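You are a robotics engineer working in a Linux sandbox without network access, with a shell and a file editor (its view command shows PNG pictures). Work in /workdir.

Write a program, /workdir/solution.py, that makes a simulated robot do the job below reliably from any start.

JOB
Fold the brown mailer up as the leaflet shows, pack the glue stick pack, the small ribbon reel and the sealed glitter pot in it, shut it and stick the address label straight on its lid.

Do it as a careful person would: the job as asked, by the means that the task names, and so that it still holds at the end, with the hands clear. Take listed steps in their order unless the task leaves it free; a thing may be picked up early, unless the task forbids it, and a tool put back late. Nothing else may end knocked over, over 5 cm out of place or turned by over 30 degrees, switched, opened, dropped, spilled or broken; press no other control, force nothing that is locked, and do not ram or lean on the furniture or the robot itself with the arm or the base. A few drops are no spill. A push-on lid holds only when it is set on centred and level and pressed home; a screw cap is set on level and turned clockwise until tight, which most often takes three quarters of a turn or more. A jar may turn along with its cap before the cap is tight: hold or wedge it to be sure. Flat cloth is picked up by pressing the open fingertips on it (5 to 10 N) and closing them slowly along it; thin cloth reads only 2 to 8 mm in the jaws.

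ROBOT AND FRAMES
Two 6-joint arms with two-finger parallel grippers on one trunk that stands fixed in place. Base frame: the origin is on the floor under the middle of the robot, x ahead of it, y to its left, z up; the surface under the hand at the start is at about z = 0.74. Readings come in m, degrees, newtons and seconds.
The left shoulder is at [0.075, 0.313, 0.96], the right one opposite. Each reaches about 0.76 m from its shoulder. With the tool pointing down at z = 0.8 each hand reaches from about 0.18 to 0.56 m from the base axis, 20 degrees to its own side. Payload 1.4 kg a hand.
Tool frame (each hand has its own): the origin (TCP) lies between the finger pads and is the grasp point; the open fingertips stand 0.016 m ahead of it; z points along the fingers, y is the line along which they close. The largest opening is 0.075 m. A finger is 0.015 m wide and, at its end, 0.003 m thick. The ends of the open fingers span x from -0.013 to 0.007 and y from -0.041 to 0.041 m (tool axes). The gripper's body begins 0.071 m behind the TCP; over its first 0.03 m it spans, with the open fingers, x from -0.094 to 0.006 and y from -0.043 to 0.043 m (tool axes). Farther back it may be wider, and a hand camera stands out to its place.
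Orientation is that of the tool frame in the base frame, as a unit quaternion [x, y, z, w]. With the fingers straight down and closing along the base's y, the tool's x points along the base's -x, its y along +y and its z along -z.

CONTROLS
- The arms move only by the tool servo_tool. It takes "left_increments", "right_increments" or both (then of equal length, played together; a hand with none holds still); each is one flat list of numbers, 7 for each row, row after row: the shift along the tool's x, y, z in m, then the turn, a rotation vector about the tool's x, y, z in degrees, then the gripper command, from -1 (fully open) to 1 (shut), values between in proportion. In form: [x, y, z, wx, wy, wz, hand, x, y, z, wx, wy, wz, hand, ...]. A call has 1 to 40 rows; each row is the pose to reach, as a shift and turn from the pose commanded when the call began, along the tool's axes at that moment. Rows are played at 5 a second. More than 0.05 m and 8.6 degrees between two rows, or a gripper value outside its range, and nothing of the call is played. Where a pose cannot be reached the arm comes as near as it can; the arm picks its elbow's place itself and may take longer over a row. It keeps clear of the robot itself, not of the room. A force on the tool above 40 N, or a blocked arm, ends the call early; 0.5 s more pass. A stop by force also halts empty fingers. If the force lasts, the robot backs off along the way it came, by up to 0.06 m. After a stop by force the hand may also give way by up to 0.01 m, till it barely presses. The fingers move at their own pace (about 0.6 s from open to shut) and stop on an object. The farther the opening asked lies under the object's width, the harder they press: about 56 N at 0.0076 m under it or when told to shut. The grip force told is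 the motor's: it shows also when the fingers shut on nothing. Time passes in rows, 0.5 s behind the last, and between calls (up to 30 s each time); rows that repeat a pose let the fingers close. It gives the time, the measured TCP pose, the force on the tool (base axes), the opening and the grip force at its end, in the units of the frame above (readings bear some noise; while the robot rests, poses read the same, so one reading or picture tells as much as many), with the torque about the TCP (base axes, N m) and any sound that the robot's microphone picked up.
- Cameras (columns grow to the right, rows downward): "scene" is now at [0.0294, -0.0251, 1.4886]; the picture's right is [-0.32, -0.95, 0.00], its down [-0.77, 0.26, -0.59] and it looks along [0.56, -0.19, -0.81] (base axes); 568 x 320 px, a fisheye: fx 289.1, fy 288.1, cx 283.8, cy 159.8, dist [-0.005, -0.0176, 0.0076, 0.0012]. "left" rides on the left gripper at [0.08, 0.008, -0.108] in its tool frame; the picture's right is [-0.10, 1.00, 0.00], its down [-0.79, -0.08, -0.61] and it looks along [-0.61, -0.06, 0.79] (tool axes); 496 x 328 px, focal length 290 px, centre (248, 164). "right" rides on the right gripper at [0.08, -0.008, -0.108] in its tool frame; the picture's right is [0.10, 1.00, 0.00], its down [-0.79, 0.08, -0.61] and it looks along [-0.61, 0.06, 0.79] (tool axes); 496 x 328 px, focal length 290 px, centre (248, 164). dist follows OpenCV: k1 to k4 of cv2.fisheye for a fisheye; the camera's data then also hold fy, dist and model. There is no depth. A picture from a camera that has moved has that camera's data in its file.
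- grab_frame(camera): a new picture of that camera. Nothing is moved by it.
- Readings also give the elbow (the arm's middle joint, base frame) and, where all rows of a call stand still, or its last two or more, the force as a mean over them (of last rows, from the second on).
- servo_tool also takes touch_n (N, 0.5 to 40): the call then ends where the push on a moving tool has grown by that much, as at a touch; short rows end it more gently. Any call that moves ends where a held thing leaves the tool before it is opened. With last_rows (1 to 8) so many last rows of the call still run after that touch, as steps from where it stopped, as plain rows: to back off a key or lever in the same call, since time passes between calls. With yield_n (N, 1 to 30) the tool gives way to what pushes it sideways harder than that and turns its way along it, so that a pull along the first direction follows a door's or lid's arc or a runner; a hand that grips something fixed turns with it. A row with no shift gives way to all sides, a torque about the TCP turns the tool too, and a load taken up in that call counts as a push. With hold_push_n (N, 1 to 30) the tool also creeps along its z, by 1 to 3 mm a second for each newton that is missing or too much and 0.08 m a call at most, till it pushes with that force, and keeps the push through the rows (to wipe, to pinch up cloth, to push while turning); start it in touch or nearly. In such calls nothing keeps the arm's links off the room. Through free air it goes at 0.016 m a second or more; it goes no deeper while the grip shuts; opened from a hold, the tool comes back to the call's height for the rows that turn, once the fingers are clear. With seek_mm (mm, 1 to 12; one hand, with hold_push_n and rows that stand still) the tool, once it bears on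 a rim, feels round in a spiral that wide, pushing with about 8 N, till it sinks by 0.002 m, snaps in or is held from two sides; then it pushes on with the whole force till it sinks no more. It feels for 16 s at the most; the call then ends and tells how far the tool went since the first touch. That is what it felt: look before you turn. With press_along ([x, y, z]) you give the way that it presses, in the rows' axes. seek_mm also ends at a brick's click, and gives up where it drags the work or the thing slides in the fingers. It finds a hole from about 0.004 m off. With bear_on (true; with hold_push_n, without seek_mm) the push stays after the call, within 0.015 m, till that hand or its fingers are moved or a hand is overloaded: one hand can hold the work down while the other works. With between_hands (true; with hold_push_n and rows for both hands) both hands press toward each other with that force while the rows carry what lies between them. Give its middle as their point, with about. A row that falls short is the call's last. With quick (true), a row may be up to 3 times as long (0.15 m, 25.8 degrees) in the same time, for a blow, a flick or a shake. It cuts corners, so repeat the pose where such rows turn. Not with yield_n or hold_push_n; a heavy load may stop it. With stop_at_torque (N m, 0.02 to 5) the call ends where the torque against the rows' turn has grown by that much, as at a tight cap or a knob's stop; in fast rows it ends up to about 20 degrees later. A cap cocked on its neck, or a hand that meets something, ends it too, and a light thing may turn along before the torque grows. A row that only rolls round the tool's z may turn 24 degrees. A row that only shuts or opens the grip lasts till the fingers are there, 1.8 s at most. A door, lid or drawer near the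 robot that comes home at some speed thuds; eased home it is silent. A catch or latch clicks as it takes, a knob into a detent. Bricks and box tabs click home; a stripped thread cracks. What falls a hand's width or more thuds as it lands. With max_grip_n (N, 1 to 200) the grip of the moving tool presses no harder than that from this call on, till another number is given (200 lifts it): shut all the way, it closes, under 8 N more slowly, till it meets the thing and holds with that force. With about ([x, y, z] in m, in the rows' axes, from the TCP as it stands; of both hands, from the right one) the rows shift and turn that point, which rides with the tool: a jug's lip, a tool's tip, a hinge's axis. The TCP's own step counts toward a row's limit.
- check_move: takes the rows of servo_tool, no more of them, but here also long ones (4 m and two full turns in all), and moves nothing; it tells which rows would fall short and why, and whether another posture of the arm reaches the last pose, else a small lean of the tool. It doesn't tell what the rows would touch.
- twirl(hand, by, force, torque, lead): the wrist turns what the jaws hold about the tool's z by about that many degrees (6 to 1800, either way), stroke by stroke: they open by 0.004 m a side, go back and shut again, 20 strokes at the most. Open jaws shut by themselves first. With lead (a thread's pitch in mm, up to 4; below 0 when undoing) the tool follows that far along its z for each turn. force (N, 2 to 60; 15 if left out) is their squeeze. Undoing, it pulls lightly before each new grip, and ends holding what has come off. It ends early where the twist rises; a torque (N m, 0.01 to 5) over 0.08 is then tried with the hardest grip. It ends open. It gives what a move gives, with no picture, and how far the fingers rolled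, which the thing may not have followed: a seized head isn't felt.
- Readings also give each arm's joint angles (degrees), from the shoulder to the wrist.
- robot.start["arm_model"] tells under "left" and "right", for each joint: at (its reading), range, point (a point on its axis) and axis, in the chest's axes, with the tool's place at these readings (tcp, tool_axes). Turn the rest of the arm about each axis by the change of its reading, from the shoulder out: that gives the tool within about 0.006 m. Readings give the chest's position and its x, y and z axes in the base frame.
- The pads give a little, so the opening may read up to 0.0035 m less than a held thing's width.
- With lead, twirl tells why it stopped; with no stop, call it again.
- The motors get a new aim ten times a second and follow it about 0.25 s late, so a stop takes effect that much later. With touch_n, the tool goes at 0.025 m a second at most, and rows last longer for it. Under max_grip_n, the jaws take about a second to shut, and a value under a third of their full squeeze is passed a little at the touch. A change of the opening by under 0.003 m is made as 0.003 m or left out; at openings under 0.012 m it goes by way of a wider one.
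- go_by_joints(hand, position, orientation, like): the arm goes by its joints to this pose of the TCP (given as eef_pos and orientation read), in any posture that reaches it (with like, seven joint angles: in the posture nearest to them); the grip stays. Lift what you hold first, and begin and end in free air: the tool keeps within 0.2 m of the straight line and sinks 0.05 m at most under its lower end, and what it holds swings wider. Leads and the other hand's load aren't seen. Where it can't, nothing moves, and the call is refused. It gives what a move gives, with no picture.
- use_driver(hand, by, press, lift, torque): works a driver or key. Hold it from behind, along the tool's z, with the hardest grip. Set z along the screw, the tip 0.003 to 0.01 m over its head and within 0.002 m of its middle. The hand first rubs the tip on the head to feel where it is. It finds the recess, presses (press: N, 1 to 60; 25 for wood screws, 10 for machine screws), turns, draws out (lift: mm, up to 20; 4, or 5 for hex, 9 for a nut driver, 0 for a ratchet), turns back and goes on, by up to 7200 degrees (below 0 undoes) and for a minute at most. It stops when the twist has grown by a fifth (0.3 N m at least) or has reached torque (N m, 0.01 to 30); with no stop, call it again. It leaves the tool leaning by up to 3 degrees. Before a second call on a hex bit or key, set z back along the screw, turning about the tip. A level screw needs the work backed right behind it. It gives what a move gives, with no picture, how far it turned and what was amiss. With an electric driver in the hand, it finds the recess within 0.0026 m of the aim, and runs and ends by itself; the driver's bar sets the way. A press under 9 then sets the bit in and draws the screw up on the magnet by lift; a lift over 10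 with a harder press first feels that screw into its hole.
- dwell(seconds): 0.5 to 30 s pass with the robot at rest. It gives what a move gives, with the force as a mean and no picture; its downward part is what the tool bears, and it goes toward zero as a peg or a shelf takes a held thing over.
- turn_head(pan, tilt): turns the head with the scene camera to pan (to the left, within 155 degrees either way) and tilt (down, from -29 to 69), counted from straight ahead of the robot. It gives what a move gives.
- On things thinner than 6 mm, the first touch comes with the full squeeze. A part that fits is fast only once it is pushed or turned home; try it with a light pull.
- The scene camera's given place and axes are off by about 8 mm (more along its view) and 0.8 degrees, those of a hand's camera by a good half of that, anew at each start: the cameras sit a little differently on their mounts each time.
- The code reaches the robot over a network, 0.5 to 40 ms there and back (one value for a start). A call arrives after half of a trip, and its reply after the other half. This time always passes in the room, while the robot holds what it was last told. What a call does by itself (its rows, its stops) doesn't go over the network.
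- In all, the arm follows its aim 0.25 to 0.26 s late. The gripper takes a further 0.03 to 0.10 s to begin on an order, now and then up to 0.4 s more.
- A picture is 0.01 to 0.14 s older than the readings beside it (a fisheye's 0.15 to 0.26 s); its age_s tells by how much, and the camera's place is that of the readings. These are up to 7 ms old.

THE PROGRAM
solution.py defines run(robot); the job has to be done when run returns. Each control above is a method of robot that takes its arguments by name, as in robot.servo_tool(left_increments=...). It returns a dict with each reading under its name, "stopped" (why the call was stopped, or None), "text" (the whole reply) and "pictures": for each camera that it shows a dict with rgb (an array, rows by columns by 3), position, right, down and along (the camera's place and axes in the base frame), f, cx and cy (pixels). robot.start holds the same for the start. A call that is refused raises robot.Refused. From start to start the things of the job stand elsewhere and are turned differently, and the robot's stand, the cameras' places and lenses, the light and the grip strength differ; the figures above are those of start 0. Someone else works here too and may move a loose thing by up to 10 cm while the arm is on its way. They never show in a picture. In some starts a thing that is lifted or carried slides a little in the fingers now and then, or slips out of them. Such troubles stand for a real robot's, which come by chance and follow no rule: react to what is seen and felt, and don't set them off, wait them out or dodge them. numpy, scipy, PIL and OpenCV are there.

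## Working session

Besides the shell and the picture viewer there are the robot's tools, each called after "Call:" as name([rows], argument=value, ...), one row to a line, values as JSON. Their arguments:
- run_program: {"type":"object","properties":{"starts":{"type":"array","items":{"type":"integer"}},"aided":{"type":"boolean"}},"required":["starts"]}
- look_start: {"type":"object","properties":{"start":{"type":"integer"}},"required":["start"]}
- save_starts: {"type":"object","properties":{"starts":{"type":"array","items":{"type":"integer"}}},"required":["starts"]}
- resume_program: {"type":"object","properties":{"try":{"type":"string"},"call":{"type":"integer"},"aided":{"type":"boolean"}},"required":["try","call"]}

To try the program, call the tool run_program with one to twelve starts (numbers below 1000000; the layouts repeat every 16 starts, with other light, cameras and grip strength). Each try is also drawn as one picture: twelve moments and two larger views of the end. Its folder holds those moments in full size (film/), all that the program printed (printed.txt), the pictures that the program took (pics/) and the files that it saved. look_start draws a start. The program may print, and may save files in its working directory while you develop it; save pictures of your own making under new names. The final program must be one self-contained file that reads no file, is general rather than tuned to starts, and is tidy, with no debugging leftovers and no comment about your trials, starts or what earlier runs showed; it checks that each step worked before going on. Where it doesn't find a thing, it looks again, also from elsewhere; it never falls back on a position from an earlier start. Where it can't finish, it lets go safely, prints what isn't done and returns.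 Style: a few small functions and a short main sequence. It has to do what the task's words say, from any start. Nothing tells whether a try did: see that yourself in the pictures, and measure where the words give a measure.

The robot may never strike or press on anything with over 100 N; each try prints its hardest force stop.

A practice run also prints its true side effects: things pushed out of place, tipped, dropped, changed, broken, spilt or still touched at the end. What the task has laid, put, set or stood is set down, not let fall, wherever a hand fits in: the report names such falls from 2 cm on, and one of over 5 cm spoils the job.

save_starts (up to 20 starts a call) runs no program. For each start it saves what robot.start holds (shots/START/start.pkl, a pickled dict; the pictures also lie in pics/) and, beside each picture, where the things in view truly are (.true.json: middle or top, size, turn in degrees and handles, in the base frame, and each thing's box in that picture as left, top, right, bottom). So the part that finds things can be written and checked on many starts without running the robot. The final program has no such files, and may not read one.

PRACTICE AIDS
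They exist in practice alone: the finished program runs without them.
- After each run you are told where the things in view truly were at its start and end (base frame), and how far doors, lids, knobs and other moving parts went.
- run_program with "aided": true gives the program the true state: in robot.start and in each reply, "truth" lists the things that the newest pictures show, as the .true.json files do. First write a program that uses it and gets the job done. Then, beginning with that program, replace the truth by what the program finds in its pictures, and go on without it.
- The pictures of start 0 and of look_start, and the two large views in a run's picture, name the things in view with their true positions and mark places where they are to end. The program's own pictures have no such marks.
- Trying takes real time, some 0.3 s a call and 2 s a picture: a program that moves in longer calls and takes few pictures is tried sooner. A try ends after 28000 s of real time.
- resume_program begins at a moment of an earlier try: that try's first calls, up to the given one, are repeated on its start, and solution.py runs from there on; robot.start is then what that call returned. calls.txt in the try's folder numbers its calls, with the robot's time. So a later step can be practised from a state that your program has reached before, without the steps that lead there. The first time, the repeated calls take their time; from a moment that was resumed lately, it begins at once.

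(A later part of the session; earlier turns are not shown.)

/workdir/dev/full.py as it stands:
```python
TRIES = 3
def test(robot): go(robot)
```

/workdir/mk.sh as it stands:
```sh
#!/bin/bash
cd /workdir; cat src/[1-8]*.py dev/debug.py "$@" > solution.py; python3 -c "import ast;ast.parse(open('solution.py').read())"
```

```bash
cd /workdir && cat src/88_label.py src/89_job.py src/90_main.py dev/debug.py; cat sm.sh lg.sh
```

```text
# ---------------------------------------------------------------- the label

FEEDER_TOP, LID_TOP = 0.075, 0.0555
LABEL_U = 0.02    # the leaflet shows the label this far to the right of the lid's middle
BITE = 0.014      # how far the label's free end goes between the jaws
DIP = 40          # the slope at which the label is brought onto the lid


def pincer(place, dip, swing):
    """A tool that closes from above and below, points along v, is swung to the left and then dipped."""
    return spin(-dip * place.u) @ spin(swing * Z) @ frame(place.v, -place.u)


def label_way(mailer, height, swing, shift=(0, 0)):
    """The way that holds the label's near end at this height over the lid, with its far end over or on its place."""
    free = 0.075 - BITE
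    v = 0.038 - np.sqrt(free ** 2 - min(height, free * sind(DIP)) ** 2)
    return Way(mailer.at(LABEL_U + 0.004 + shift[0], v + shift[1], LID_TOP + height), pincer(mailer, DIP, swing), step=0.005)


def label_grasp(rig, seen):
    """The ways to look at the label, to come to its free end and to take it, and the tool's swing, with which the lid is in reach too."""
    label, choices = Place([*seen.centre[:2], seen.yaw]), []
    for swing in 24, 31, 38, 45:
        low = label_way(rig.mailer(), 0.005, swing)
        for dip in 25, 35, 45:
            way = Way(label.at(0.004, BITE - 0.0375, seen.centre[2] - TABLE - 0.001), pincer(label, dip, swing), 0.03, step=0.012)
            before = way._replace(tip=way.tip - 0.028 * label.v + 0.003 * Z)
            ways = [raised(backed(way, 0.05), 0.035), before, way]
            choices.append((rig.ease('right', [*ways, raised(way, 0.05), low]) - dip / 5 - abs(swing - 31) / 5, ways, swing))
    return max(choices, key=lambda choice: choice[0])[1:]


def peel_label(rig):
    """Take the label off its feeder."""
    park(rig, 'right', wide=True)
    seen = search(rig, LABEL, [0.45, -0.35, TABLE + FEEDER_TOP], 0.3)
    viewpoint = label_grasp(rig, seen)[0][0]
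    rig.arrive({'right': [raised(viewpoint, 0.03), viewpoint]})
    seen = rig.spot_label('right', seen.centre, seen.yaw)
    if not seen:
        raise Trouble('the label is no longer there')
    (_, before, way), swing = label_grasp(rig, seen)
    rig.arrive({'right': [before, way]})
    if rig.grip('right', 0) > 0.002:
        rig.grip('right', way.opening)
        rig.arrive({'right': [before]})
        raise Trouble('the jaws caught the feeder')
    rig.load['right'] = Load(way, swing)
    rig.arrive({'right': [Way(way.tip + height * Z, way.R, step=0.008) for height in (0.02, 0.05)]})


def overlook_lid(rig):
    """Bring the left camera over the lid."""
    rig.arrive({'left': [Way(rig.mailer().at(-0.03, -0.01, 0.185), rig.mailer().tool(-25, -15, 150))]})
    rig.glance('left')
    return rig.mailer()


def label_on_lid(rig):
    return rig.spot_label('left', overlook_lid(rig).at(LABEL_U, 0, LID_TOP), rig.known.pose[2])


def line_up_label(rig):
    """Hold the label over the lid and correct its place by the other hand's camera. Tells the swing and the shift."""
    mailer, swing, shift = overlook_lid(rig), rig.load['right'].angle, np.zeros(2)
    for _ in range(4):
        rig.arrive({'right': [label_way(mailer, 0.055, swing, shift)._replace(step=0.03)]})
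        due = rig.pose('right')[0] + (0.0375 - BITE) * (cosd(DIP) * mailer.v - sind(DIP) * Z) - 0.004 * mailer.u
        seen = rig.spot_label('left', due, rig.known.pose[2], -DIP - 3)
        if not seen:
            rig.load.clear()
            raise Trouble('the label is not in the hand')
        missed, turn = (due - seen.centre) @ mailer.axes[:, :2] - shift, rig.known.pose[2] - seen.yaw
        swing, shift = swing + turn, shift + missed + [(0.0375 - BITE) * sind(turn), 0]
        if abs(turn) < 1.5 and np.abs(missed).max() < 0.003:
            break
    return swing, shift


def lay_label(rig, swing, shift):
    """Lay the label down from its far end, hold that with the other hand, and draw the fingers out."""
    mailer = rig.mailer()
    ways = [label_way(mailer, height, swing, shift) for height in (0.04, 0.03, 0.02, 0.012, 0.007)]
    rig.move({'right': ways})
    hold = touching(mailer.at(LABEL_U, 0.02, LID_TOP), mailer.tool(-30, 0, 270))
    come_down(rig, {'left': hold})
    press(rig, 'left', hold, 6)
    loose = ways[-1]._replace(tip=ways[-1].tip + 0.007 * spin(-DIP * mailer.u) @ Z, opening=0.014)
    out = loose._replace(tip=loose.tip + 0.022 * mailer.u - 0.014 * mailer.v + 0.003 * Z)
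    rig.load.clear()
    rig.arrive({'right': [loose, out, out._replace(tip=out.tip + 0.04 * mailer.u + 0.005 * Z, step=0.012)]})
    let_go(rig, {'left': hold}, 0.02)
    park(rig, 'right')


def rub_label(rig):
    """Press the label on all over."""
    mailer = rig.mailer()
    for v, u in (0.026, 0.012), (0.026, -0.012), (0, -0.012), (0, 0.012), (-0.026, 0.012), (-0.026, -0.012):
        dab = touching(mailer.at(LABEL_U + u, v, LID_TOP), mailer.tool(-20, -10, 270))
        rig.move({'left': [raised(dab, 0.012), dab._replace(step=0.004), dab._replace(force=-7 * Z), dab._replace(force=-7 * Z), raised(dab, 0.012)]})


# ---------------------------------------------------------------- the job

def first_place(room):
    """Where the blank is to lie across the table, with room for a hand at its front edge."""
    return room.place_for(np.vstack([RIM_POINT[OUTER, :2], [(u, -0.14) for u in (-0.06, -0.01, 0.04)]]), np.array([0.38, 0.03, 180]), 0.35)


def second_place(room):
    """Where the mailer is to face the robot, with room for its side walls, its open lid and the hands."""
    needed = [(u, v) for u in np.linspace(-0.215, 0.23, 12) for v in np.arange(-0.06, 0.11, 0.02)] + [(u, 0.19) for u in np.arange(-0.08, 0.1, 0.02)]
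    return room.place_for(np.array(needed), np.array([0.405, -0.04, -90]), 0.39)


def get_ready(rig):
    """Find the blank and the free room on the table, and learn the errors of both arms."""
    park(rig, *SIDE, wide=True)
    rig.known.state[POSE] = 0.42, -0.05, 0
    view = find_mailer(rig, range(0, 360, 5))
    rig.room = Room(rig.known.state, view)
    for hand in SIDE:
        calibrate(rig, hand)


def start_walls(rig):
    """Turn the blank so that it lies between the hands, and give its back and front creases a first bend."""
    if rig.known.angle('back') < 12:
        turn_flat_blank(rig, first_place(rig.room))
    start_back_wall(rig)
    start_front_wall(rig)


def fold_back_wall(rig):
    if rig.known.angle('back') < 80:
        bend_back_wall(rig)


def face_mailer(rig):
    """Turn the mailer's front to the robot, in a place with room on both sides."""
    goal = second_place(rig.room)
    if misses(rig.known.pose, goal) > 0.015:
        carry(rig, goal)


def fold_front_wall(rig):
    if rig.known.angle('back') > LEANING + 6:
        lean_lid(rig)
    if rig.known.angle('front') < 78:
        bend_front_wall(rig)


def fold_ears(rig, hand):
    hold = hold_base(rig, OTHER[hand], 20)
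    for wall in 'back', 'front':
        if rig.known.angle(f'{hand} {wall} ear') < 70:
            bend_ear(rig, hand, wall)
    let_go(rig, {OTHER[hand]: hold})


def roll_wall(rig, hand):
    """Raise a side wall, roll its inner wall over the ears and press the tab home."""
    angle, clicks = lambda panel: rig.known.angle(f'{hand} {panel}'), rig.clicks
    hold = hold_base(rig, OTHER[hand], 17)
    if angle('top') + angle('inner') < 30:
        raise_side(rig, hand)
        crease_top(rig, hand)
    if hand == 'right' and angle('outer') < 80:
        square_walls(rig)
    if angle('outer') < 80:
        roll_side(rig, hand)
    click_tab(rig, hand, seat_tab(rig, hand))
    let_go(rig, {OTHER[hand]: hold})
    for panel in 'outer', 'top', 'inner':
        rig.known.expect(f'{hand} {panel}', 90 if rig.clicks > clicks else 55, 1)
    if rig.clicks == clicks:
        raise Trouble('the tab did not click')


def fold_wing(rig, hand):
    hold = hold_middle(rig, OTHER[hand])
    bend_wing(rig, hand)
    rig.arrive({OTHER[hand]: [hold._replace(force=0 * Z, step=0.02), backed(hold, 0.07), backed(hold, 0.16)]})


def fold_flap(rig):
    hold = hold_wall(rig, 'left', 14)
    bend_flap(rig, 'right')
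    let_go(rig, {'left': hold}, 0.03)


def pack(rig, thing):
    if 'left' not in rig.load or rig.width('left') < 0.01:
        slipped = rig.load.pop('left', None)
        park(rig, 'left', wide=True)
        seen, mailer = search(rig, thing, [0.45, 0.2, TABLE + 0.022], 0.38), rig.mailer()
        if slipped and np.all(np.abs((seen.centre - mailer.origin) @ mailer.axes[:, :2]) < [0.08, 0.05]):
            return
        pick(rig, thing, seen)
    lay_in(rig, thing)


def shut(rig):
    hold = hold_wall(rig, 'left', 18)
    tuck_flap(rig)
    let_go(rig, {'left': hold}, 0.03)
    park(rig, 'left')
    press_lid(rig)


def stick_label(rig):
    if 'right' not in rig.load and not label_on_lid(rig):
        peel_label(rig)
    if 'right' in rig.load:
        lay_label(rig, *line_up_label(rig))
    rub_label(rig)
    if not label_on_lid(rig):
        raise Trouble('the label is not on the lid')


# Each step names the creases that are measured after it, with the least angles that they have to show.
TRIES = 4
Step = namedtuple('Step', 'name action arguments goals')
JOB = [
    Step('finding the blank', get_ready, (), {}),
    Step('starting the walls', start_walls, (), {'back': 20, 'front': 10}),
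    Step('folding the back wall', fold_back_wall, (), {'back': 80}),
    Step('turning the mailer', face_mailer, (), {'back': 70}),
    Step('folding the front wall', fold_front_wall, (), {'back': 60, 'front': 78}),
    *(Step(f'folding the {hand} ears', fold_ears, (hand,), {'back': 60, 'front': 70, f'{hand} back ear': 70, f'{hand} front ear': 70})
      for hand in ('left', 'right')),
    *(step for hand in ('right', 'left') for step in (
        Step(f'starting the {hand} wall', start_side, (hand,), {f'{hand} outer': 14}),
        Step(f'rolling the {hand} wall', roll_wall, (hand,), {f'{hand} outer': 80, f'{hand} inner': 70}))),
    *(Step(f'folding the {hand} wing', fold_wing, (hand,), {'lid': -60, f'{hand} wing': 80}) for hand in ('right', 'left')),
    Step('folding the tuck flap', fold_flap, (), {'lid': -60, 'flap': 35}),
    *(Step(f'packing the {thing.name}', pack, (thing,), {'lid': -80, 'flap': 20}) for thing in (PACK, REEL, POT)),
    Step('shutting the lid', shut, (), {'lid': 85}),
    Step('sticking the label on', stick_label, (), {'lid': 85})]


def carry_out(rig, step):
    """Do a step and look whether it worked; if not, back off and do it again."""
    trouble = None
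    for _ in range(TRIES):
        try:
            if trouble:
                retreat(rig, *SIDE)
                survey(rig, step.goals)
            step.action(rig, *step.arguments)
            survey(rig, step.goals)
            for crease, least in step.goals.items():
                if rig.known.angle(crease) < least:
                    raise Trouble(f'the {crease} did not stay bent')
            return
        except (Trouble, ValueError, rig.robot.Refused) as error:
            trouble = error
    raise Trouble(trouble)


def leave(rig):
    """Put back what is still held, and take both hands out of the way."""
    retreat(rig, *SIDE)
    for hand, (taken, _) in rig.load.items():
        park(rig, hand)
        rig.arrive({hand: [raised(taken, 0.07)._replace(opening=0.), raised(taken, 0.003)._replace(opening=0., step=0.01)]})
        rig.grip(hand, taken.opening, max_grip_n=200)
        rig.arrive({hand: [backed(taken, 0.07)]})
    park(rig, *SIDE, wide=True)


def run(robot):
    rig, undone = Rig(robot), list(JOB)
    try:
        while undone:
            carry_out(rig, undone[0])
            undone.pop(0)
    except Trouble as trouble:
        print(f'Gave up because {trouble}. Not done:', ', '.join(step.name for step in undone))
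    try:
        leave(rig)
    except Trouble as trouble:
        print(f'The hands may not be clear: {trouble}')


# ================================================================ DEBUG (not part of the final program)
import pickle, time, traceback, os, glob, builtins
np.set_printoptions(precision=1, suppress=True, linewidth=200)
_log = open('log.txt', 'w', buffering=1)
def log(*a, **k): builtins.print(*a, file=_log, **k)
def fmt(v): return '(' + ' '.join(f'{x:.0f}' for x in v) + ')'
def short(n): return n.replace('brown mailer ', '').replace(' wall', '').replace('lid wing', 'wing').replace('tuck ', '')
def tiny(n): return n.replace('right ', 'R').replace('left ', 'L').replace(' ear', 'E')
class Proxy:
    def __init__(s, robot): s.r = robot; s.start = robot.start; s.Refused = robot.Refused; s.calls = 0; s.T = {}; s.seen = []; s.note(robot.start); s.t0 = time.time(); s.time = 0
    def note(s, r):
        if r.get('truth'): s.seen = [short(t['name']) for t in r['truth']]
        for t in r.get('truth') or []: s.T[short(t['name'])] = t
        s.time = r.get('time_s', 0)
    def __getattr__(s, name):
        def call(**kw):
            s.calls += 1; r = getattr(s.r, name)(**kw); s.note(r)
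            extra = [l for l in r.get('text', '').split('\n') if l and not l.startswith(('left_', 'right_', 'time_s', 'chest', 'head', 'left joints', 'right joints', 'stops so far'))]
            if extra and name != 'grab_frame': log('   >>', ' | '.join(extra)[:300])
            return r
        return call
    shown = {}
    def changed(s):
        o = [n for n in sorted(s.T) if 'now' in s.T[n] and abs(s.T[n]['now'] - s.shown.get(n, 0)) > 0.9]
        s.shown.update({n: s.T[n]['now'] for n in o})
        return ' '.join(f"{tiny(n)}={s.T[n]['now']:.0f}" for n in o)
    def angles(s):
        m = s.T.get('brown mailer')
        if not m: return ''
        return f"{fmt(1000 * np.array(m['centre']))} {m['yaw']:.0f} t{m['tilt']} " + s.changed()
_move, _view, _take, _wait = Rig.move, Rig.view, Estimate.take_in, Rig.wait
_shots = []
def _dbg_move(rig, paths, *a, **k):
    who = [f.name for f in traceback.extract_stack()[:-1] if not f.name.startswith(('_', '<')) and f.name not in ('step_through', 'move', 'arrive', 'trace')][-1]
    try: _move(rig, paths, *a, **k)
    except Trouble as t:
        log('   !!', t, {h: [round(rig.command(h, w)[1]) for w in ws] for h, ws in paths.items()}); raise
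    finally:
        m = rig.mailer(); o = f'{rig.robot.calls} {who}:'
        for h, ws in paths.items():
            tip = rig.pose(h)[0]
            o += f" {h[0]}{fmt(m.axes.T @ (tip - m.origin) * 1000)} e{fmt(m.axes.T @ (tip - ws[-1].tip) * 1000)} F{fmt(m.axes.T @ rig.reply[h + '_contact_force'])} w{rig.width(h) * 1000:.0f}" + (f"/{rig.reply[h + '_finger_force']:.0f}N" if rig.reply[h + '_finger_force'] > 1 and rig.width(h) > 0.0008 else '')
        if who != 'park': log(o, '|', rig.robot.angles())
_grip = Rig.grip
def _dbg_grip(rig, hand, opening, **k):
    w = _grip(rig, hand, opening, **k); m = rig.mailer()
    log(f"{rig.robot.calls} grip {hand[0]}{fmt(m.axes.T @ (rig.pose(hand)[0] - m.origin) * 1000)} F{fmt(m.axes.T @ rig.reply[hand + '_contact_force'])} w{w * 1000:.1f}/{rig.reply[hand + '_finger_force']:.0f}N |", rig.robot.angles()); return w
Rig.grip = _dbg_grip
def _dbg_wait(rig, s):
    _wait(rig, s)
    if s > 0.6: log(rig.robot.calls, 'wait', s, '|', rig.robot.angles())
def _dbg_view(rig, camera):
    t = dict(rig.robot.T); v = _view(rig, camera); global _rig; _rig = rig
    pickle.dump(dict(name=camera, picture=v.picture, poses=v.poses, openings=v.openings, state=rig.known.state.copy(), covariance=rig.known.covariance.copy(), truth=dict(rig.robot.T), seen=rig.robot.seen), open(f'view{rig.robot.calls:04d}.pkl', 'wb'))
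    return v
def _dbg_take(known, view):
    before = known.state.copy(); ok = _take(known, view); f = support(known.state, view); o = ''
    if view.name in SIDE:
        rel = lambda st: Place(st[POSE]).axes.T @ (as_it_is(view.name, st[ARM[view.name]], *view.poses[view.name])[0] - Place(st[POSE]).origin) * 1000
        o = f'dtip{fmt(rel(known.state) - rel(before))}'
    log(f'{_rig.robot.calls}   look {view.name} {"ok" if ok else "FAIL"} n{len(f)} {f.mean() if len(f) else 0:.2f} {o} {fmt(known.pose * [1000, 1000, 1])}', ' '.join(f'{tiny(c)}={known.angle(c):.0f}~{known.spread(c):.0f}' for c in CREASES if abs(known.angle(c)) > 2.5), '|', _rig.robot.angles())
    return ok
Rig.move, Rig.view, Estimate.take_in, Rig.wait = _dbg_move, _dbg_view, _dbg_take, _dbg_wait
def mark(rig, name):
    pickle.dump(dict(calls=rig.robot.calls, T=rig.robot.T, state=rig.known.state, covariance=rig.known.covariance, rig={k: v for k, v in vars(rig).items() if k not in ('robot', 'reply', 'known', 'room', 'last', 'load')}, room=vars(rig.room) if getattr(rig, 'room', None) else None), open(f'mark_{name}.pkl', 'wb'))
    log(f'== {name}: call {rig.robot.calls}, t={rig.robot.time:.0f} s, real {time.time() - rig.robot.t0:.0f} s')
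def begin(robot, run=None, name=None):
    rig = Rig(Proxy(robot))
    if run:
        d = pickle.load(open(glob.glob(f'/workdir/runs/{run}*/mark_{name}.pkl')[0], 'rb'))
        if d.get('room'): rig.room = Room.__new__(Room); vars(rig.room).update(d['room'])
        vars(rig).update(d['rig']); rig.known.state, rig.known.covariance, rig.robot.calls = d['state'], d['covariance'], d['calls']; rig.robot.T = {**d['T'], **rig.robot.T}
    return rig
def run(robot):
    try: test(robot)
    except Exception: log(traceback.format_exc()[-900:])
def cheat(rig):
    for c in CREASES:
        t = rig.robot.T.get(c) or rig.robot.T.get(c.replace(' top', ' top'))
        if t and 'now' in t: rig.known.expect(c, t['now'], 1.5)
TRUE = {'glue stick pack': 'glue stick pack', 'ribbon reel': 'small ribbon reel', 'glitter pot': 'sealed glitter pot', 'label': 'address label'}
_spot = Rig.spot
def _dbg_spot(rig, camera, thing, *a, **k):
    s = _spot(rig, camera, thing, *a, **k); t = rig.robot.T.get(TRUE[thing.name])
    log(f'{rig.robot.calls}   spot {camera} {thing.name}:', s and f'{fmt(s.centre * 1000)} y{s.yaw:.1f} f{s.fit:.2f}', t and f"| {fmt(np.array(t['centre']) * 1000)} y{t['yaw']:.0f} t{t['tilt']}")
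    if CHEAT and t and camera != 'scene' and thing in (REEL, POT) and (not s or np.linalg.norm((s.centre - t['centre'])[:2]) > 0.015):
        log('   CHEAT spot'); m = rig.robot.T['brown mailer']; s = Sight(np.array(t['centre']) + np.r_[rig.known.pose[:2] - m['centre'][:2], 0], 0., 1.)
    return s
Rig.spot = _dbg_spot
_spot_label = Rig.spot_label
def _dbg_spot_label(rig, camera, *a, **k):
    s = _spot_label(rig, camera, *a, **k); t = rig.robot.T.get('address label')
    log(f'{rig.robot.calls}   spot {camera} label:', s and f'{fmt(s.centre * 1000)} y{s.yaw:.1f} f{s.fit:.2f}', t and f"| {fmt(np.array(t['centre']) * 1000)} y{t['yaw']:.0f} t{t['tilt']}")
    return s
Rig.spot_label = _dbg_spot_label
def items(rig):
    m = rig.robot.T.get('brown mailer')
    if m:
        p = Place([*m['centre'][:2], m['yaw']])
        log('   items', ' '.join(f"{k.split()[-1]}{fmt(p.axes.T @ (t['centre'] - p.origin) * 1000)} y{wrap(t['yaw'] - m['yaw']):.0f} t{t['tilt']}" for k in TRUE.values() for t in [rig.robot.T.get(k)] if t))

CHEAT = False
_survey = survey
def survey(rig, creases):
    before = {c: rig.known.angle(c) for c in creases}; t0 = time.process_time()
    _survey(rig, creases); T = rig.robot.T
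    log(f'{rig.robot.calls} SURVEY', ' '.join(f"{tiny(c)} {before[c]:.0f}>{rig.known.angle(c):.0f}/{T.get(c, {}).get('now', np.nan):.0f}" for c in creases), f'cpu{time.process_time() - t0:.1f}')
    pickle.dump(dict(creases=list(creases), before=before), open(f'survey{rig.robot.calls:04d}.pkl', 'wb'))
    if CHEAT:
        for c in CREASES:
            if 'now' in T.get(c, {}) and abs(T[c]['now'] - rig.known.angle(c)) > 8 and c in creases: log('   CHEAT', c); rig.known.expect(c, T[c]['now'], 2)
_retreat = retreat
def retreat(rig, *hands):
    import sys
    log('   TROUBLE', sys._getframe(1).f_locals.get('trouble', 'inner')); _retreat(rig, *hands)
def go(robot, run=None, first=0, last=99):
    rig = begin(robot, run, f's{first}') if run else begin(robot)
    for k, step in list(enumerate(JOB, -1))[first + bool(run):last + 1]:
        log('--', k, step.name); carry_out(rig, step); mark(rig, f's{k + 1}')
        if 'pack' in step.name or 'label' in step.name: items(rig)
    leave(rig); log('ALL DONE')
#!/bin/bash
# summary of a multi-start run
for d in $(ls -d /workdir/runs/${1}_* | sort -V); do echo "## $(basename $d) $(grep '^==' $d/log.txt | tail -1)"; grep -E "TROUBLE|!!|^[A-Za-z<].*(Error|Trouble|Slip)|ALL DONE" $d/log.txt | cut -c1-${2:-110}; done
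#!/bin/bash
d=$(ls -d /workdir/runs/${1}* | tail -1); echo $d; cat $d/log.txt | sed -E "s/ 74[01]\) / /; s/ t0 / /" | cut -c1-${2:-150}
```

```bash
cd /workdir && ./mk.sh dev/full.py && df -h /workdir | tail -1 && du -sh runs
```

```text
/dev/vda        252G  3.7G   78G   5% /
2.3G	runs
```

Call:
run_program(starts=[3,13,14,15,0,1,2,4,5,6,7,10], aided=true)

```text
start 3: the program ran to its end; ended at 1010 s after 511 calls; force stops 1, the hardest at 40 N; side effects: order label is still touched; picture: runs/097_start3/film.png
truly, at the start (base frame, m): brown mailer middle [0.501, -0.127, 0.741], turned -15.0 degrees; glue stick pack middle [0.599, 0.298, 0.761], turned 120.0 degrees; brown mailer inside top [0.502, -0.123, 0.743], turned -15.0 degrees; small ribbon reel middle [0.427, 0.323, 0.764], turned -173.0 degrees; sealed glitter pot middle [0.367, 0.205, 0.765], turned -139.0 degrees; address label middle [0.436, -0.366, 0.815], turned -110.0 degrees; label feeder middle [0.479, -0.381, 0.777], turned -110.0 degrees; brown mailer left lid wing middle [0.448, 0.048, 0.741], turned to 0.0 degrees (shut 90.0, open 0.0); order parts board middle [0.482, 0.251, 0.746], turned -92.0 degrees; brown mailer left back ear middle [0.417, -0.025, 0.741], turned to 0.0 degrees (shut 90.0, open 0.0); brown mailer left inner wall middle [0.333, -0.082, 0.741], turned to -0.0 degrees (shut 90.0, open 0.0); brown mailer left wall top middle [0.361, -0.09, 0.741], turned to -0.0 degrees (shut 90.0, open 0.0); brown mailer left outer wall middle [0.39, -0.097, 0.741], turned to -0.0 degrees (shut 90.0, open 0.0); brown mailer tuck flap middle [0.559, 0.093, 0.741], turned to -0.0 degrees (shut 90.0, open 0.0); brown mailer lid middle [0.541, 0.023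, 0.741], turned to -0.0 degrees (shut 90.0, open 0.0); brown mailer back wall middle [0.521, -0.051, 0.741], turned to -0.0 degrees (shut 90.0, open 0.0)
truly, at the end (base frame, m): brown mailer inside top [0.349, -0.008, 0.743], turned -115.0 degrees; address label middle [0.228, -0.529, 0.926], turned -104.0 degrees; brown mailer lid middle [0.345, -0.007, 0.792], turned to 91.5 degrees (shut 90.0, open 0.0); brown mailer left wall top middle [0.381, 0.07, 0.794], turned to 94.8 degrees (shut 90.0, open 0.0); brown mailer left lid wing middle [0.378, 0.063, 0.773], turned to 89.1 degrees (shut 90.0, open 0.0); brown mailer left outer wall middle [0.382, 0.074, 0.768], turned to 89.5 degrees (shut 90.0, open 0.0); brown mailer front wall middle [0.298, 0.015, 0.768], turned to 89.3 degrees (shut 90.0, open 0.0); brown mailer tuck flap middle [0.301, 0.014, 0.767], turned to 88.0 degrees (shut 90.0, open 0.0); brown mailer back wall middle [0.391, -0.028, 0.768], turned to 91.2 degrees (shut 90.0, open 0.0); brown mailer right wall top middle [0.309, -0.084, 0.795], turned to 88.3 degrees (shut 90.0, open 0.0); brown mailer right inner wall middle [0.31, -0.081, 0.769], turned to 90.9 degrees (shut 90.0, open 0.0); brown mailer right outer wall middle [0.307, -0.087, 0.768], turned to 89.5 degrees (shut 90.0, open 0.0); order parts board middle [0.482, 0.251, 0.746], turned -92.0 degrees; label feeder middle [0.479, -0.381, 0.777], turned -110.0 degrees
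truly, parts that move: brown mailer left lid wing turns from 90 (shut) to 0 (open) degrees: 0 at the start, 0 to 172 on the way, 89.1 at the end; brown mailer left back ear turns from 90 (shut) to 0 (open) degrees: 0 at the start, -41.6 to 152.5 on the way, 89.4 at the end; brown mailer left inner wall turns from 90 (shut) to 0 (open) degrees: -0 at the start, -0 to 111.2 on the way, 84.4 at the end; brown mailer left wall top turns from 90 (shut) to 0 (open) degrees: -0 at the start, -0.1 to 99.4 on the way, 94.8 at the end; brown mailer left outer wall turns from 90 (shut) to 0 (open) degrees: -0 at the start, -0.1 to 90.5 on the way, 89.5 at the end; brown mailer tuck flap turns from 90 (shut) to 0 (open) degrees: -0 at the start, -3.6 to 127.8 on the way, 88 at the end; brown mailer lid turns from 90 (shut) to 0 (open) degrees: -0 at the start, -66.7 to 91.5 on the way, 91.5 at the end; brown mailer back wall turns from 90 (shut) to 0 (open) degrees: -0 at the start, -0 to 150.1 on the way, 91.2 at the end

start 13: the program ran to its end; ended at 515 s after 233 calls; force stops 1, the hardest at 40 N; side effects: order box is still touched; picture: runs/097_start13/film.png
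truly, at the start (base frame, m): brown mailer middle [0.459, -0.019, 0.741], turned 58.0 degrees; glue stick pack middle [0.516, 0.359, 0.761], turned 117.0 degrees; brown mailer inside top [0.456, -0.017, 0.743], turned 58.0 degrees; small ribbon reel middle [0.42, 0.268, 0.761], turned 2.0 degrees; sealed glitter pot middle [0.349, 0.375, 0.765], turned 128.0 degrees; address label middle [0.439, -0.329, 0.815], turned -97.0 degrees; brown mailer right lid wing middle [0.378, 0.144, 0.741], turned to 0.0 degrees (shut 90.0, open 0.0); order parts board middle [0.389, 0.352, 0.746], turned -73.0 degrees; brown mailer tuck flap middle [0.266, 0.1, 0.741], turned to -0.0 degrees (shut 90.0, open 0.0); brown mailer lid middle [0.328, 0.062, 0.741], turned to -0.0 degrees (shut 90.0, open 0.0); label feeder middle [0.484, -0.334, 0.777], turned -97.0 degrees; brown mailer right back ear middle [0.451, 0.112, 0.741], turned to 0.0 degrees (shut 90.0, open 0.0); brown mailer back wall middle [0.393, 0.022, 0.741], turned to -0.0 degrees (shut 90.0, open 0.0); brown mailer right wall top middle [0.536, 0.104, 0.741], turned to -0.0 degrees (shut 90.0, open 0.0); brown mailer right outer wall middle [0.52, 0.078, 0.741], turned to -0.0 degrees (shut 90.0, open 0.0); brown mailer right inner wall middle [0.551, 0.128, 0.741], turned to -0.0 degrees (shut 90.0, open 0.0)
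truly, at the end (base frame, m): brown mailer middle [0.416, -0.019, 0.741], turned -93.0 degrees; brown mailer inside top [0.42, -0.019, 0.743], turned -93.0 degrees; small ribbon reel middle [0.42, 0.268, 0.761], turned 2.0 degrees; address label middle [0.439, -0.329, 0.815], turned -97.0 degrees; brown mailer back wall middle [0.467, -0.021, 0.768], turned to 91.1 degrees (shut 90.0, open 0.0); brown mailer right front ear middle [0.382, -0.102, 0.767], turned to 89.4 degrees (shut 90.0, open 0.0); brown mailer right outer wall middle [0.412, -0.107, 0.768], turned to 89.5 degrees (shut 90.0, open 0.0); brown mailer right wall top middle [0.412, -0.104, 0.795], turned to 80.9 degrees (shut 90.0, open 0.0); brown mailer front wall middle [0.364, -0.016, 0.768], turned to 88.5 degrees (shut 90.0, open 0.0); brown mailer right inner wall middle [0.412, -0.1, 0.77], turned to 98.2 degrees (shut 90.0, open 0.0); brown mailer left back ear middle [0.449, 0.065, 0.766], turned to 89.4 degrees (shut 90.0, open 0.0); brown mailer left front ear middle [0.39, 0.069, 0.767], turned to 85.5 degrees (shut 90.0, open 0.0); brown mailer left outer wall middle [0.422, 0.096, 0.742], turned to 0.6 degrees (shut 90.0, open 0.0); brown mailer lid middle [0.468, -0.021, 0.844], turned to -2.7 degrees (shut 90.0, open 0.0); brown mailer right lid wing middle [0.463, -0.117, 0.845], turned to 0.6 degrees (shut 90.0, open 0.0); brown mailer left lid wing middle [0.473, 0.075, 0.845], turned to 0.2 degrees (shut 90.0, open 0.0)
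truly, parts that move: brown mailer right lid wing turns from 90 (shut) to 0 (open) degrees: 0 at the start, 0 to 7 on the way, 0.6 at the end; brown mailer tuck flap turns from 90 (shut) to 0 (open) degrees: -0 at the start, -4.9 to 0.4 on the way, 0.3 at the end; brown mailer lid turns from 90 (shut) to 0 (open) degrees: -0 at the start, -19.4 to 2.8 on the way, -2.7 at the end; brown mailer right back ear turns from 90 (shut) to 0 (open) degrees: 0 at the start, -71.1 to 155 on the way, 89.5 at the end; brown mailer back wall turns from 90 (shut) to 0 (open) degrees: -0 at the start, -0 to 158.6 on the way, 91.1 at the end; brown mailer right wall top turns from 90 (shut) to 0 (open) degrees: -0 at the start, -0.1 to 99.3 on the way, 80.9 at the end; brown mailer right outer wall turns from 90 (shut) to 0 (open) degrees: -0 at the start, -0.1 to 90.4 on the way, 89.5 at the end; brown mailer right inner wall turns from 90 (shut) to 0 (open) degrees: -0 at the start, -5.2 to 110.4 on the way, 98.2 at the end

start 14: the program ran to its end; ended at 988 s after 491 calls; force stops 0; side effects: none; picture: runs/097_start14/film.png
truly, at the start (base frame, m): brown mailer middle [0.38, -0.017, 0.741], turned -87.0 degrees; glue stick pack middle [0.333, 0.278, 0.761], turned 171.0 degrees; brown mailer inside top [0.384, -0.017, 0.743], turned -87.0 degrees; small ribbon reel middle [0.367, 0.35, 0.764], turned -15.0 degrees; sealed glitter pot middle [0.476, 0.353, 0.765], turned -123.0 degrees; address label middle [0.352, -0.329, 0.815], turned -85.0 degrees; brown mailer right front ear middle [0.31, -0.128, 0.741], turned to -0.0 degrees (shut 90.0, open 0.0); brown mailer front wall middle [0.302, -0.022, 0.741], turned to 0.0 degrees (shut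 90.0, open 0.0); brown mailer right outer wall middle [0.387, -0.132, 0.741], turned to -0.0 degrees (shut 90.0, open 0.0); brown mailer right wall top middle [0.388, -0.162, 0.741], turned to -0.0 degrees (shut 90.0, open 0.0); brown mailer right inner wall middle [0.39, -0.191, 0.741], turned to -0.0 degrees (shut 90.0, open 0.0); brown mailer right back ear middle [0.463, -0.12, 0.741], turned to 0.0 degrees (shut 90.0, open 0.0); brown mailer back wall middle [0.458, -0.012, 0.741], turned to -0.0 degrees (shut 90.0, open 0.0); brown mailer left front ear middle [0.297, 0.086, 0.741], turned to -0.0 degrees (shut 90.0, open 0.0); brown mailer left outer wall middle [0.373, 0.098, 0.741], turned to -0.0 degrees (shut 90.0, open 0.0); brown mailer left inner wall middle [0.37, 0.157, 0.741], turned to -0.0 degrees (shut 90.0, open 0.0)
truly, at the end (base frame, m): address label middle [0.413, -0.024, 0.794], turned -93.0 degrees; label feeder middle [0.397, -0.326, 0.777], turned -85.0 degrees; order parts board middle [0.454, 0.293, 0.746], turned -88.0 degrees
truly, parts that move: brown mailer right front ear turns from 90 (shut) to 0 (open) degrees: -0 at the start, -23.8 to 160.3 on the way, 89.4 at the end; brown mailer front wall turns from 90 (shut) to 0 (open) degrees: 0 at the start, -0.1 to 144.8 on the way, 89.3 at the end; brown mailer right outer wall turns from 90 (shut) to 0 (open) degrees: -0 at the start, -0.1 to 90.6 on the way, 89.5 at the end; brown mailer right wall top turns from 90 (shut) to 0 (open) degrees: -0 at the start, -0.1 to 88.6 on the way, 84 at the end; brown mailer right inner wall turns from 90 (shut) to 0 (open) degrees: -0 at the start, -7.8 to 112.1 on the way, 95.1 at the end; brown mailer right back ear turns from 90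 (shut) to 0 (open) degrees: 0 at the start, -54.5 to 159.7 on the way, 89.4 at the end; brown mailer back wall turns from 90 (shut) to 0 (open) degrees: -0 at the start, -0 to 153.5 on the way, 91.2 at the end; brown mailer left front ear turns from 90 (shut) to 0 (open) degrees: -0 at the start, -23.8 to 163.3 on the way, 89.4 at the end

start 15: the program ran to its end; ended at 880 s after 438 calls; force stops 1, the hardest at 40 N; side effects: none; picture: runs/097_start15/film.png
truly, at the start (base frame, m): brown mailer middle [0.442, -0.064, 0.741], turned 144.0 degrees; glue stick pack middle [0.464, 0.322, 0.761], turned -142.0 degrees; brown mailer inside top [0.44, -0.068, 0.743], turned 144.0 degrees; small ribbon reel middle [0.326, 0.173, 0.764], turned 40.0 degrees; sealed glitter pot middle [0.271, 0.342, 0.759], turned -40.0 degrees; address label middle [0.339, -0.434, 0.815], turned -111.0 degrees; order parts board middle [0.36, 0.247, 0.746], turned -89.0 degrees; brown mailer right front ear middle [0.401, 0.061, 0.741], turned to -0.0 degrees (shut 90.0, open 0.0); brown mailer right inner wall middle [0.302, 0.038, 0.741], turned to -0.0 degrees (shut 90.0, open 0.0); brown mailer right back ear middle [0.311, -0.063, 0.741], turned to 0.0 degrees (shut 90.0, open 0.0); brown mailer right lid wing middle [0.273, -0.133, 0.741], turned to 0.0 degrees (shut 90.0, open 0.0); brown mailer right wall top middle [0.325, 0.021, 0.741], turned to -0.0 degrees (shut 90.0, open 0.0); brown mailer right outer wall middle [0.35, 0.004, 0.741], turned to -0.0 degrees (shut 90.0, open 0.0); brown mailer back wall middle [0.396, -0.127, 0.741], turned to -0.0 degrees (shut 90.0, open 0.0); brown mailer lid middle [0.351, -0.189, 0.741], turned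 to -0.0 degrees (shut 90.0, open 0.0); brown mailer tuck flap middle [0.308, -0.248, 0.741], turned to -0.0 degrees (shut 90.0, open 0.0)
truly, at the end (base frame, m): address label middle [0.418, -0.133, 0.794], turned -89.0 degrees; label feeder middle [0.382, -0.451, 0.777], turned -111.0 degrees; order parts board middle [0.36, 0.247, 0.746], turned -89.0 degrees; brown mailer right wall top middle [0.42, -0.192, 0.795], turned to 83.8 degrees (shut 90.0, open 0.0); brown mailer right outer wall middle [0.42, -0.195, 0.768], turned to 89.5 degrees (shut 90.0, open 0.0); brown mailer right inner wall middle [0.42, -0.188, 0.77], turned to 95.3 degrees (shut 90.0, open 0.0)
truly, parts that move: brown mailer right front ear turns from 90 (shut) to 0 (open) degrees: -0 at the start, -20.3 to 164.3 on the way, 89.4 at the end; brown mailer right inner wall turns from 90 (shut) to 0 (open) degrees: -0 at the start, -0 to 110 on the way, 95.3 at the end; brown mailer right back ear turns from 90 (shut) to 0 (open) degrees: 0 at the start, -29.2 to 154.3 on the way, 89.4 at the end; brown mailer right lid wing turns from 90 (shut) to 0 (open) degrees: 0 at the start, 0 to 172 on the way, 88.8 at the end; brown mailer right wall top turns from 90 (shut) to 0 (open) degrees: -0 at the start, -0 to 98.1 on the way, 83.8 at the end; brown mailer right outer wall turns from 90 (shut) to 0 (open) degrees: -0 at the start, -0.1 to 90.4 on the way, 89.5 at the end; brown mailer back wall turns from 90 (shut) to 0 (open) degrees: -0 at the start, -0.1 to 147.2 on the way, 91.2 at the end; brown mailer lid turns from 90 (shut) to 0 (open) degrees: -0 at the start, -59.4 to 91.5 on the way, 91.4 at the end

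start 0: the program ran to its end; ended at 940 s after 461 calls; force stops 0; side effects: none; picture: runs/097_start0/film.png
truly, at the start (base frame, m): brown mailer middle [0.37, -0.067, 0.741], turned -91.0 degrees; glue stick pack middle [0.353, 0.374, 0.761], turned 141.0 degrees; brown mailer inside top [0.374, -0.067, 0.743], turned -91.0 degrees; small ribbon reel middle [0.579, 0.309, 0.76], turned 126.0 degrees; sealed glitter pot middle [0.491, 0.235, 0.765], turned 174.0 degrees; brown mailer front wall middle [0.292, -0.066, 0.741], turned to 0.0 degrees (shut 90.0, open 0.0); brown mailer left front ear middle [0.295, 0.041, 0.741], turned to -0.0 degrees (shut 90.0, open 0.0); brown mailer right front ear middle [0.293, -0.173, 0.741], turned to -0.0 degrees (shut 90.0, open 0.0); brown mailer left outer wall middle [0.371, 0.048, 0.741], turned to -0.0 degrees (shut 90.0, open 0.0); brown mailer right outer wall middle [0.369, -0.182, 0.741], turned to -0.0 degrees (shut 90.0, open 0.0); brown mailer left wall top middle [0.372, 0.078, 0.741], turned to -0.0 degrees (shut 90.0, open 0.0); brown mailer right wall top middle [0.369, -0.212, 0.741], turned to -0.0 degrees (shut 90.0, open 0.0); brown mailer back wall middle [0.448, -0.068, 0.741], turned to -0.0 degrees (shut 90.0, open 0.0); brown mailer left inner wall middle [0.372, 0.107, 0.741], turned to -0.0 degrees (shut 90.0, open 0.0); brown mailer right inner wall middle [0.368, -0.241, 0.741], turned to -0.0 degrees (shut 90.0, open 0.0); brown mailer left back ear middle [0.448, 0.04, 0.741], turned to 0.0 degrees (shut 90.0, open 0.0)
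truly, at the end (base frame, m): address label middle [0.417, -0.062, 0.794], turned -89.0 degrees; label feeder middle [0.491, -0.378, 0.777], turned -60.0 degrees; order parts board middle [0.44, 0.296, 0.746], turned -90.0 degrees
truly, parts that move: brown mailer front wall turns from 90 (shut) to 0 (open) degrees: 0 at the start, 0 to 145.6 on the way, 89.3 at the end; brown mailer left front ear turns from 90 (shut) to 0 (open) degrees: -0 at the start, -26 to 159.1 on the way, 89.4 at the end; brown mailer right front ear turns from 90 (shut) to 0 (open) degrees: -0 at the start, -26 to 166.2 on the way, 89.4 at the end; brown mailer left outer wall turns from 90 (shut) to 0 (open) degrees: -0 at the start, -0.1 to 90.5 on the way, 89.5 at the end; brown mailer right outer wall turns from 90 (shut) to 0 (open) degrees: -0 at the start, -0.1 to 90.5 on the way, 89.5 at the end; brown mailer left wall top turns from 90 (shut) to 0 (open) degrees: -0 at the start, -0.1 to 99.3 on the way, 94.8 at the end; brown mailer right wall top turns from 90 (shut) to 0 (open) degrees: -0 at the start, -0 to 98.6 on the way, 87.2 at the end; brown mailer back wall turns from 90 (shut) to 0 (open) degrees: -0 at the start, -0 to 148.3 on the way, 91.2 at the end

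start 1: the program ran to its end; ended at 874 s after 433 calls; force stops 0; side effects: none; picture: runs/097_start1/film.png
truly, at the start (base frame, m): brown mailer middle [0.471, -0.197, 0.741], turned -123.0 degrees; glue stick pack middle [0.633, 0.179, 0.761], turned -46.0 degrees; brown mailer inside top [0.474, -0.199, 0.743], turned -123.0 degrees; small ribbon reel middle [0.413, 0.123, 0.76], turned -8.0 degrees; sealed glitter pot middle [0.549, 0.278, 0.765], turned -108.0 degrees; address label middle [0.565, -0.491, 0.815], turned -65.0 degrees; brown mailer right inner wall middle [0.375, -0.342, 0.741], turned to -0.0 degrees (shut 90.0, open 0.0); brown mailer right wall top middle [0.391, -0.318, 0.741], turned to -0.0 degrees (shut 90.0, open 0.0); brown mailer right outer wall middle [0.408, -0.293, 0.741], turned to -0.0 degrees (shut 90.0, open 0.0); brown mailer right front ear middle [0.348, -0.244, 0.741], turned to -0.0 degrees (shut 90.0, open 0.0); brown mailer right back ear middle [0.476, -0.328, 0.741], turned to 0.0 degrees (shut 90.0, open 0.0); brown mailer right lid wing middle [0.548, -0.362, 0.741], turned to 0.0 degrees (shut 90.0, open 0.0); order parts board middle [0.532, 0.213, 0.746], turned -91.0 degrees; label feeder middle [0.606, -0.472, 0.777], turned -65.0 degrees; brown mailer front wall middle [0.405, -0.154, 0.741], turned to 0.0 degrees (shut 90.0, open 0.0)
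truly, at the end (base frame, m): address label middle [0.421, -0.176, 0.794], turned -92.0 degrees; brown mailer right wall top middle [0.418, -0.238, 0.795], turned to 88.3 degrees (shut 90.0, open 0.0); brown mailer right inner wall middle [0.418, -0.234, 0.769], turned to 90.9 degrees (shut 90.0, open 0.0); label feeder middle [0.606, -0.472, 0.777], turned -65.0 degrees; brown mailer front wall middle [0.369, -0.152, 0.768], turned to 89.3 degrees (shut 90.0, open 0.0); brown mailer lid middle [0.421, -0.153, 0.792], turned to 91.5 degrees (shut 90.0, open 0.0)
truly, parts that move: brown mailer right inner wall turns from 90 (shut) to 0 (open) degrees: -0 at the start, -0 to 110.4 on the way, 90.9 at the end; brown mailer right wall top turns from 90 (shut) to 0 (open) degrees: -0 at the start, -0 to 98.8 on the way, 88.3 at the end; brown mailer right outer wall turns from 90 (shut) to 0 (open) degrees: -0 at the start, -0.1 to 90.5 on the way, 89.5 at the end; brown mailer right front ear turns from 90 (shut) to 0 (open) degrees: -0 at the start, -24.9 to 156.1 on the way, 89.4 at the end; brown mailer right back ear turns from 90 (shut) to 0 (open) degrees: 0 at the start, -34.8 to 155.8 on the way, 89.4 at the end; brown mailer right lid wing turns from 90 (shut) to 0 (open) degrees: 0 at the start, 0 to 172 on the way, 90.5 at the end; brown mailer front wall turns from 90 (shut) to 0 (open) degrees: 0 at the start, 0 to 145.2 on the way, 89.3 at the end; brown mailer left front ear turns from 90 (shut) to 0 (open) degrees: -0 at the start, -24.9 to 152.5 on the way, 89.4 at the end

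start 2: the program ran to its end; ended at 498 s after 222 calls; force stops 2, the hardest at 51 N; side effects: none; picture: runs/097_start2/film.png
truly, at the start (base frame, m): brown mailer middle [0.447, -0.11, 0.741], turned 163.0 degrees; glue stick pack middle [0.453, 0.117, 0.761], turned 0.0 degrees; brown mailer inside top [0.446, -0.114, 0.743], turned 163.0 degrees; small ribbon reel middle [0.348, 0.133, 0.764], turned 65.0 degrees; sealed glitter pot middle [0.504, 0.278, 0.76], turned 90.0 degrees; address label middle [0.395, -0.485, 0.815], turned -103.0 degrees; brown mailer right front ear middle [0.366, -0.006, 0.741], turned to -0.0 degrees (shut 90.0, open 0.0); brown mailer right lid wing middle [0.311, -0.231, 0.741], turned to 0.0 degrees (shut 90.0, open 0.0); brown mailer right back ear middle [0.322, -0.153, 0.741], turned to 0.0 degrees (shut 90.0, open 0.0); order parts board middle [0.436, 0.193, 0.746], turned -96.0 degrees; brown mailer lid middle [0.403, -0.258, 0.741], turned to -0.0 degrees (shut 90.0, open 0.0); brown mailer back wall middle [0.425, -0.185, 0.741], turned to -0.0 degrees (shut 90.0, open 0.0); brown mailer right inner wall middle [0.28, -0.061, 0.741], turned to -0.0 degrees (shut 90.0, open 0.0); brown mailer right outer wall middle [0.337, -0.077, 0.741], turned to -0.0 degrees (shut 90.0, open 0.0); brown mailer right wall top middle [0.308, -0.069, 0.741], turned to -0.0 degrees (shut 90.0, open 0.0); brown mailer tuck flap middle [0.382, -0.328, 0.741], turned to -0.0 degrees (shut 90.0, open 0.0)
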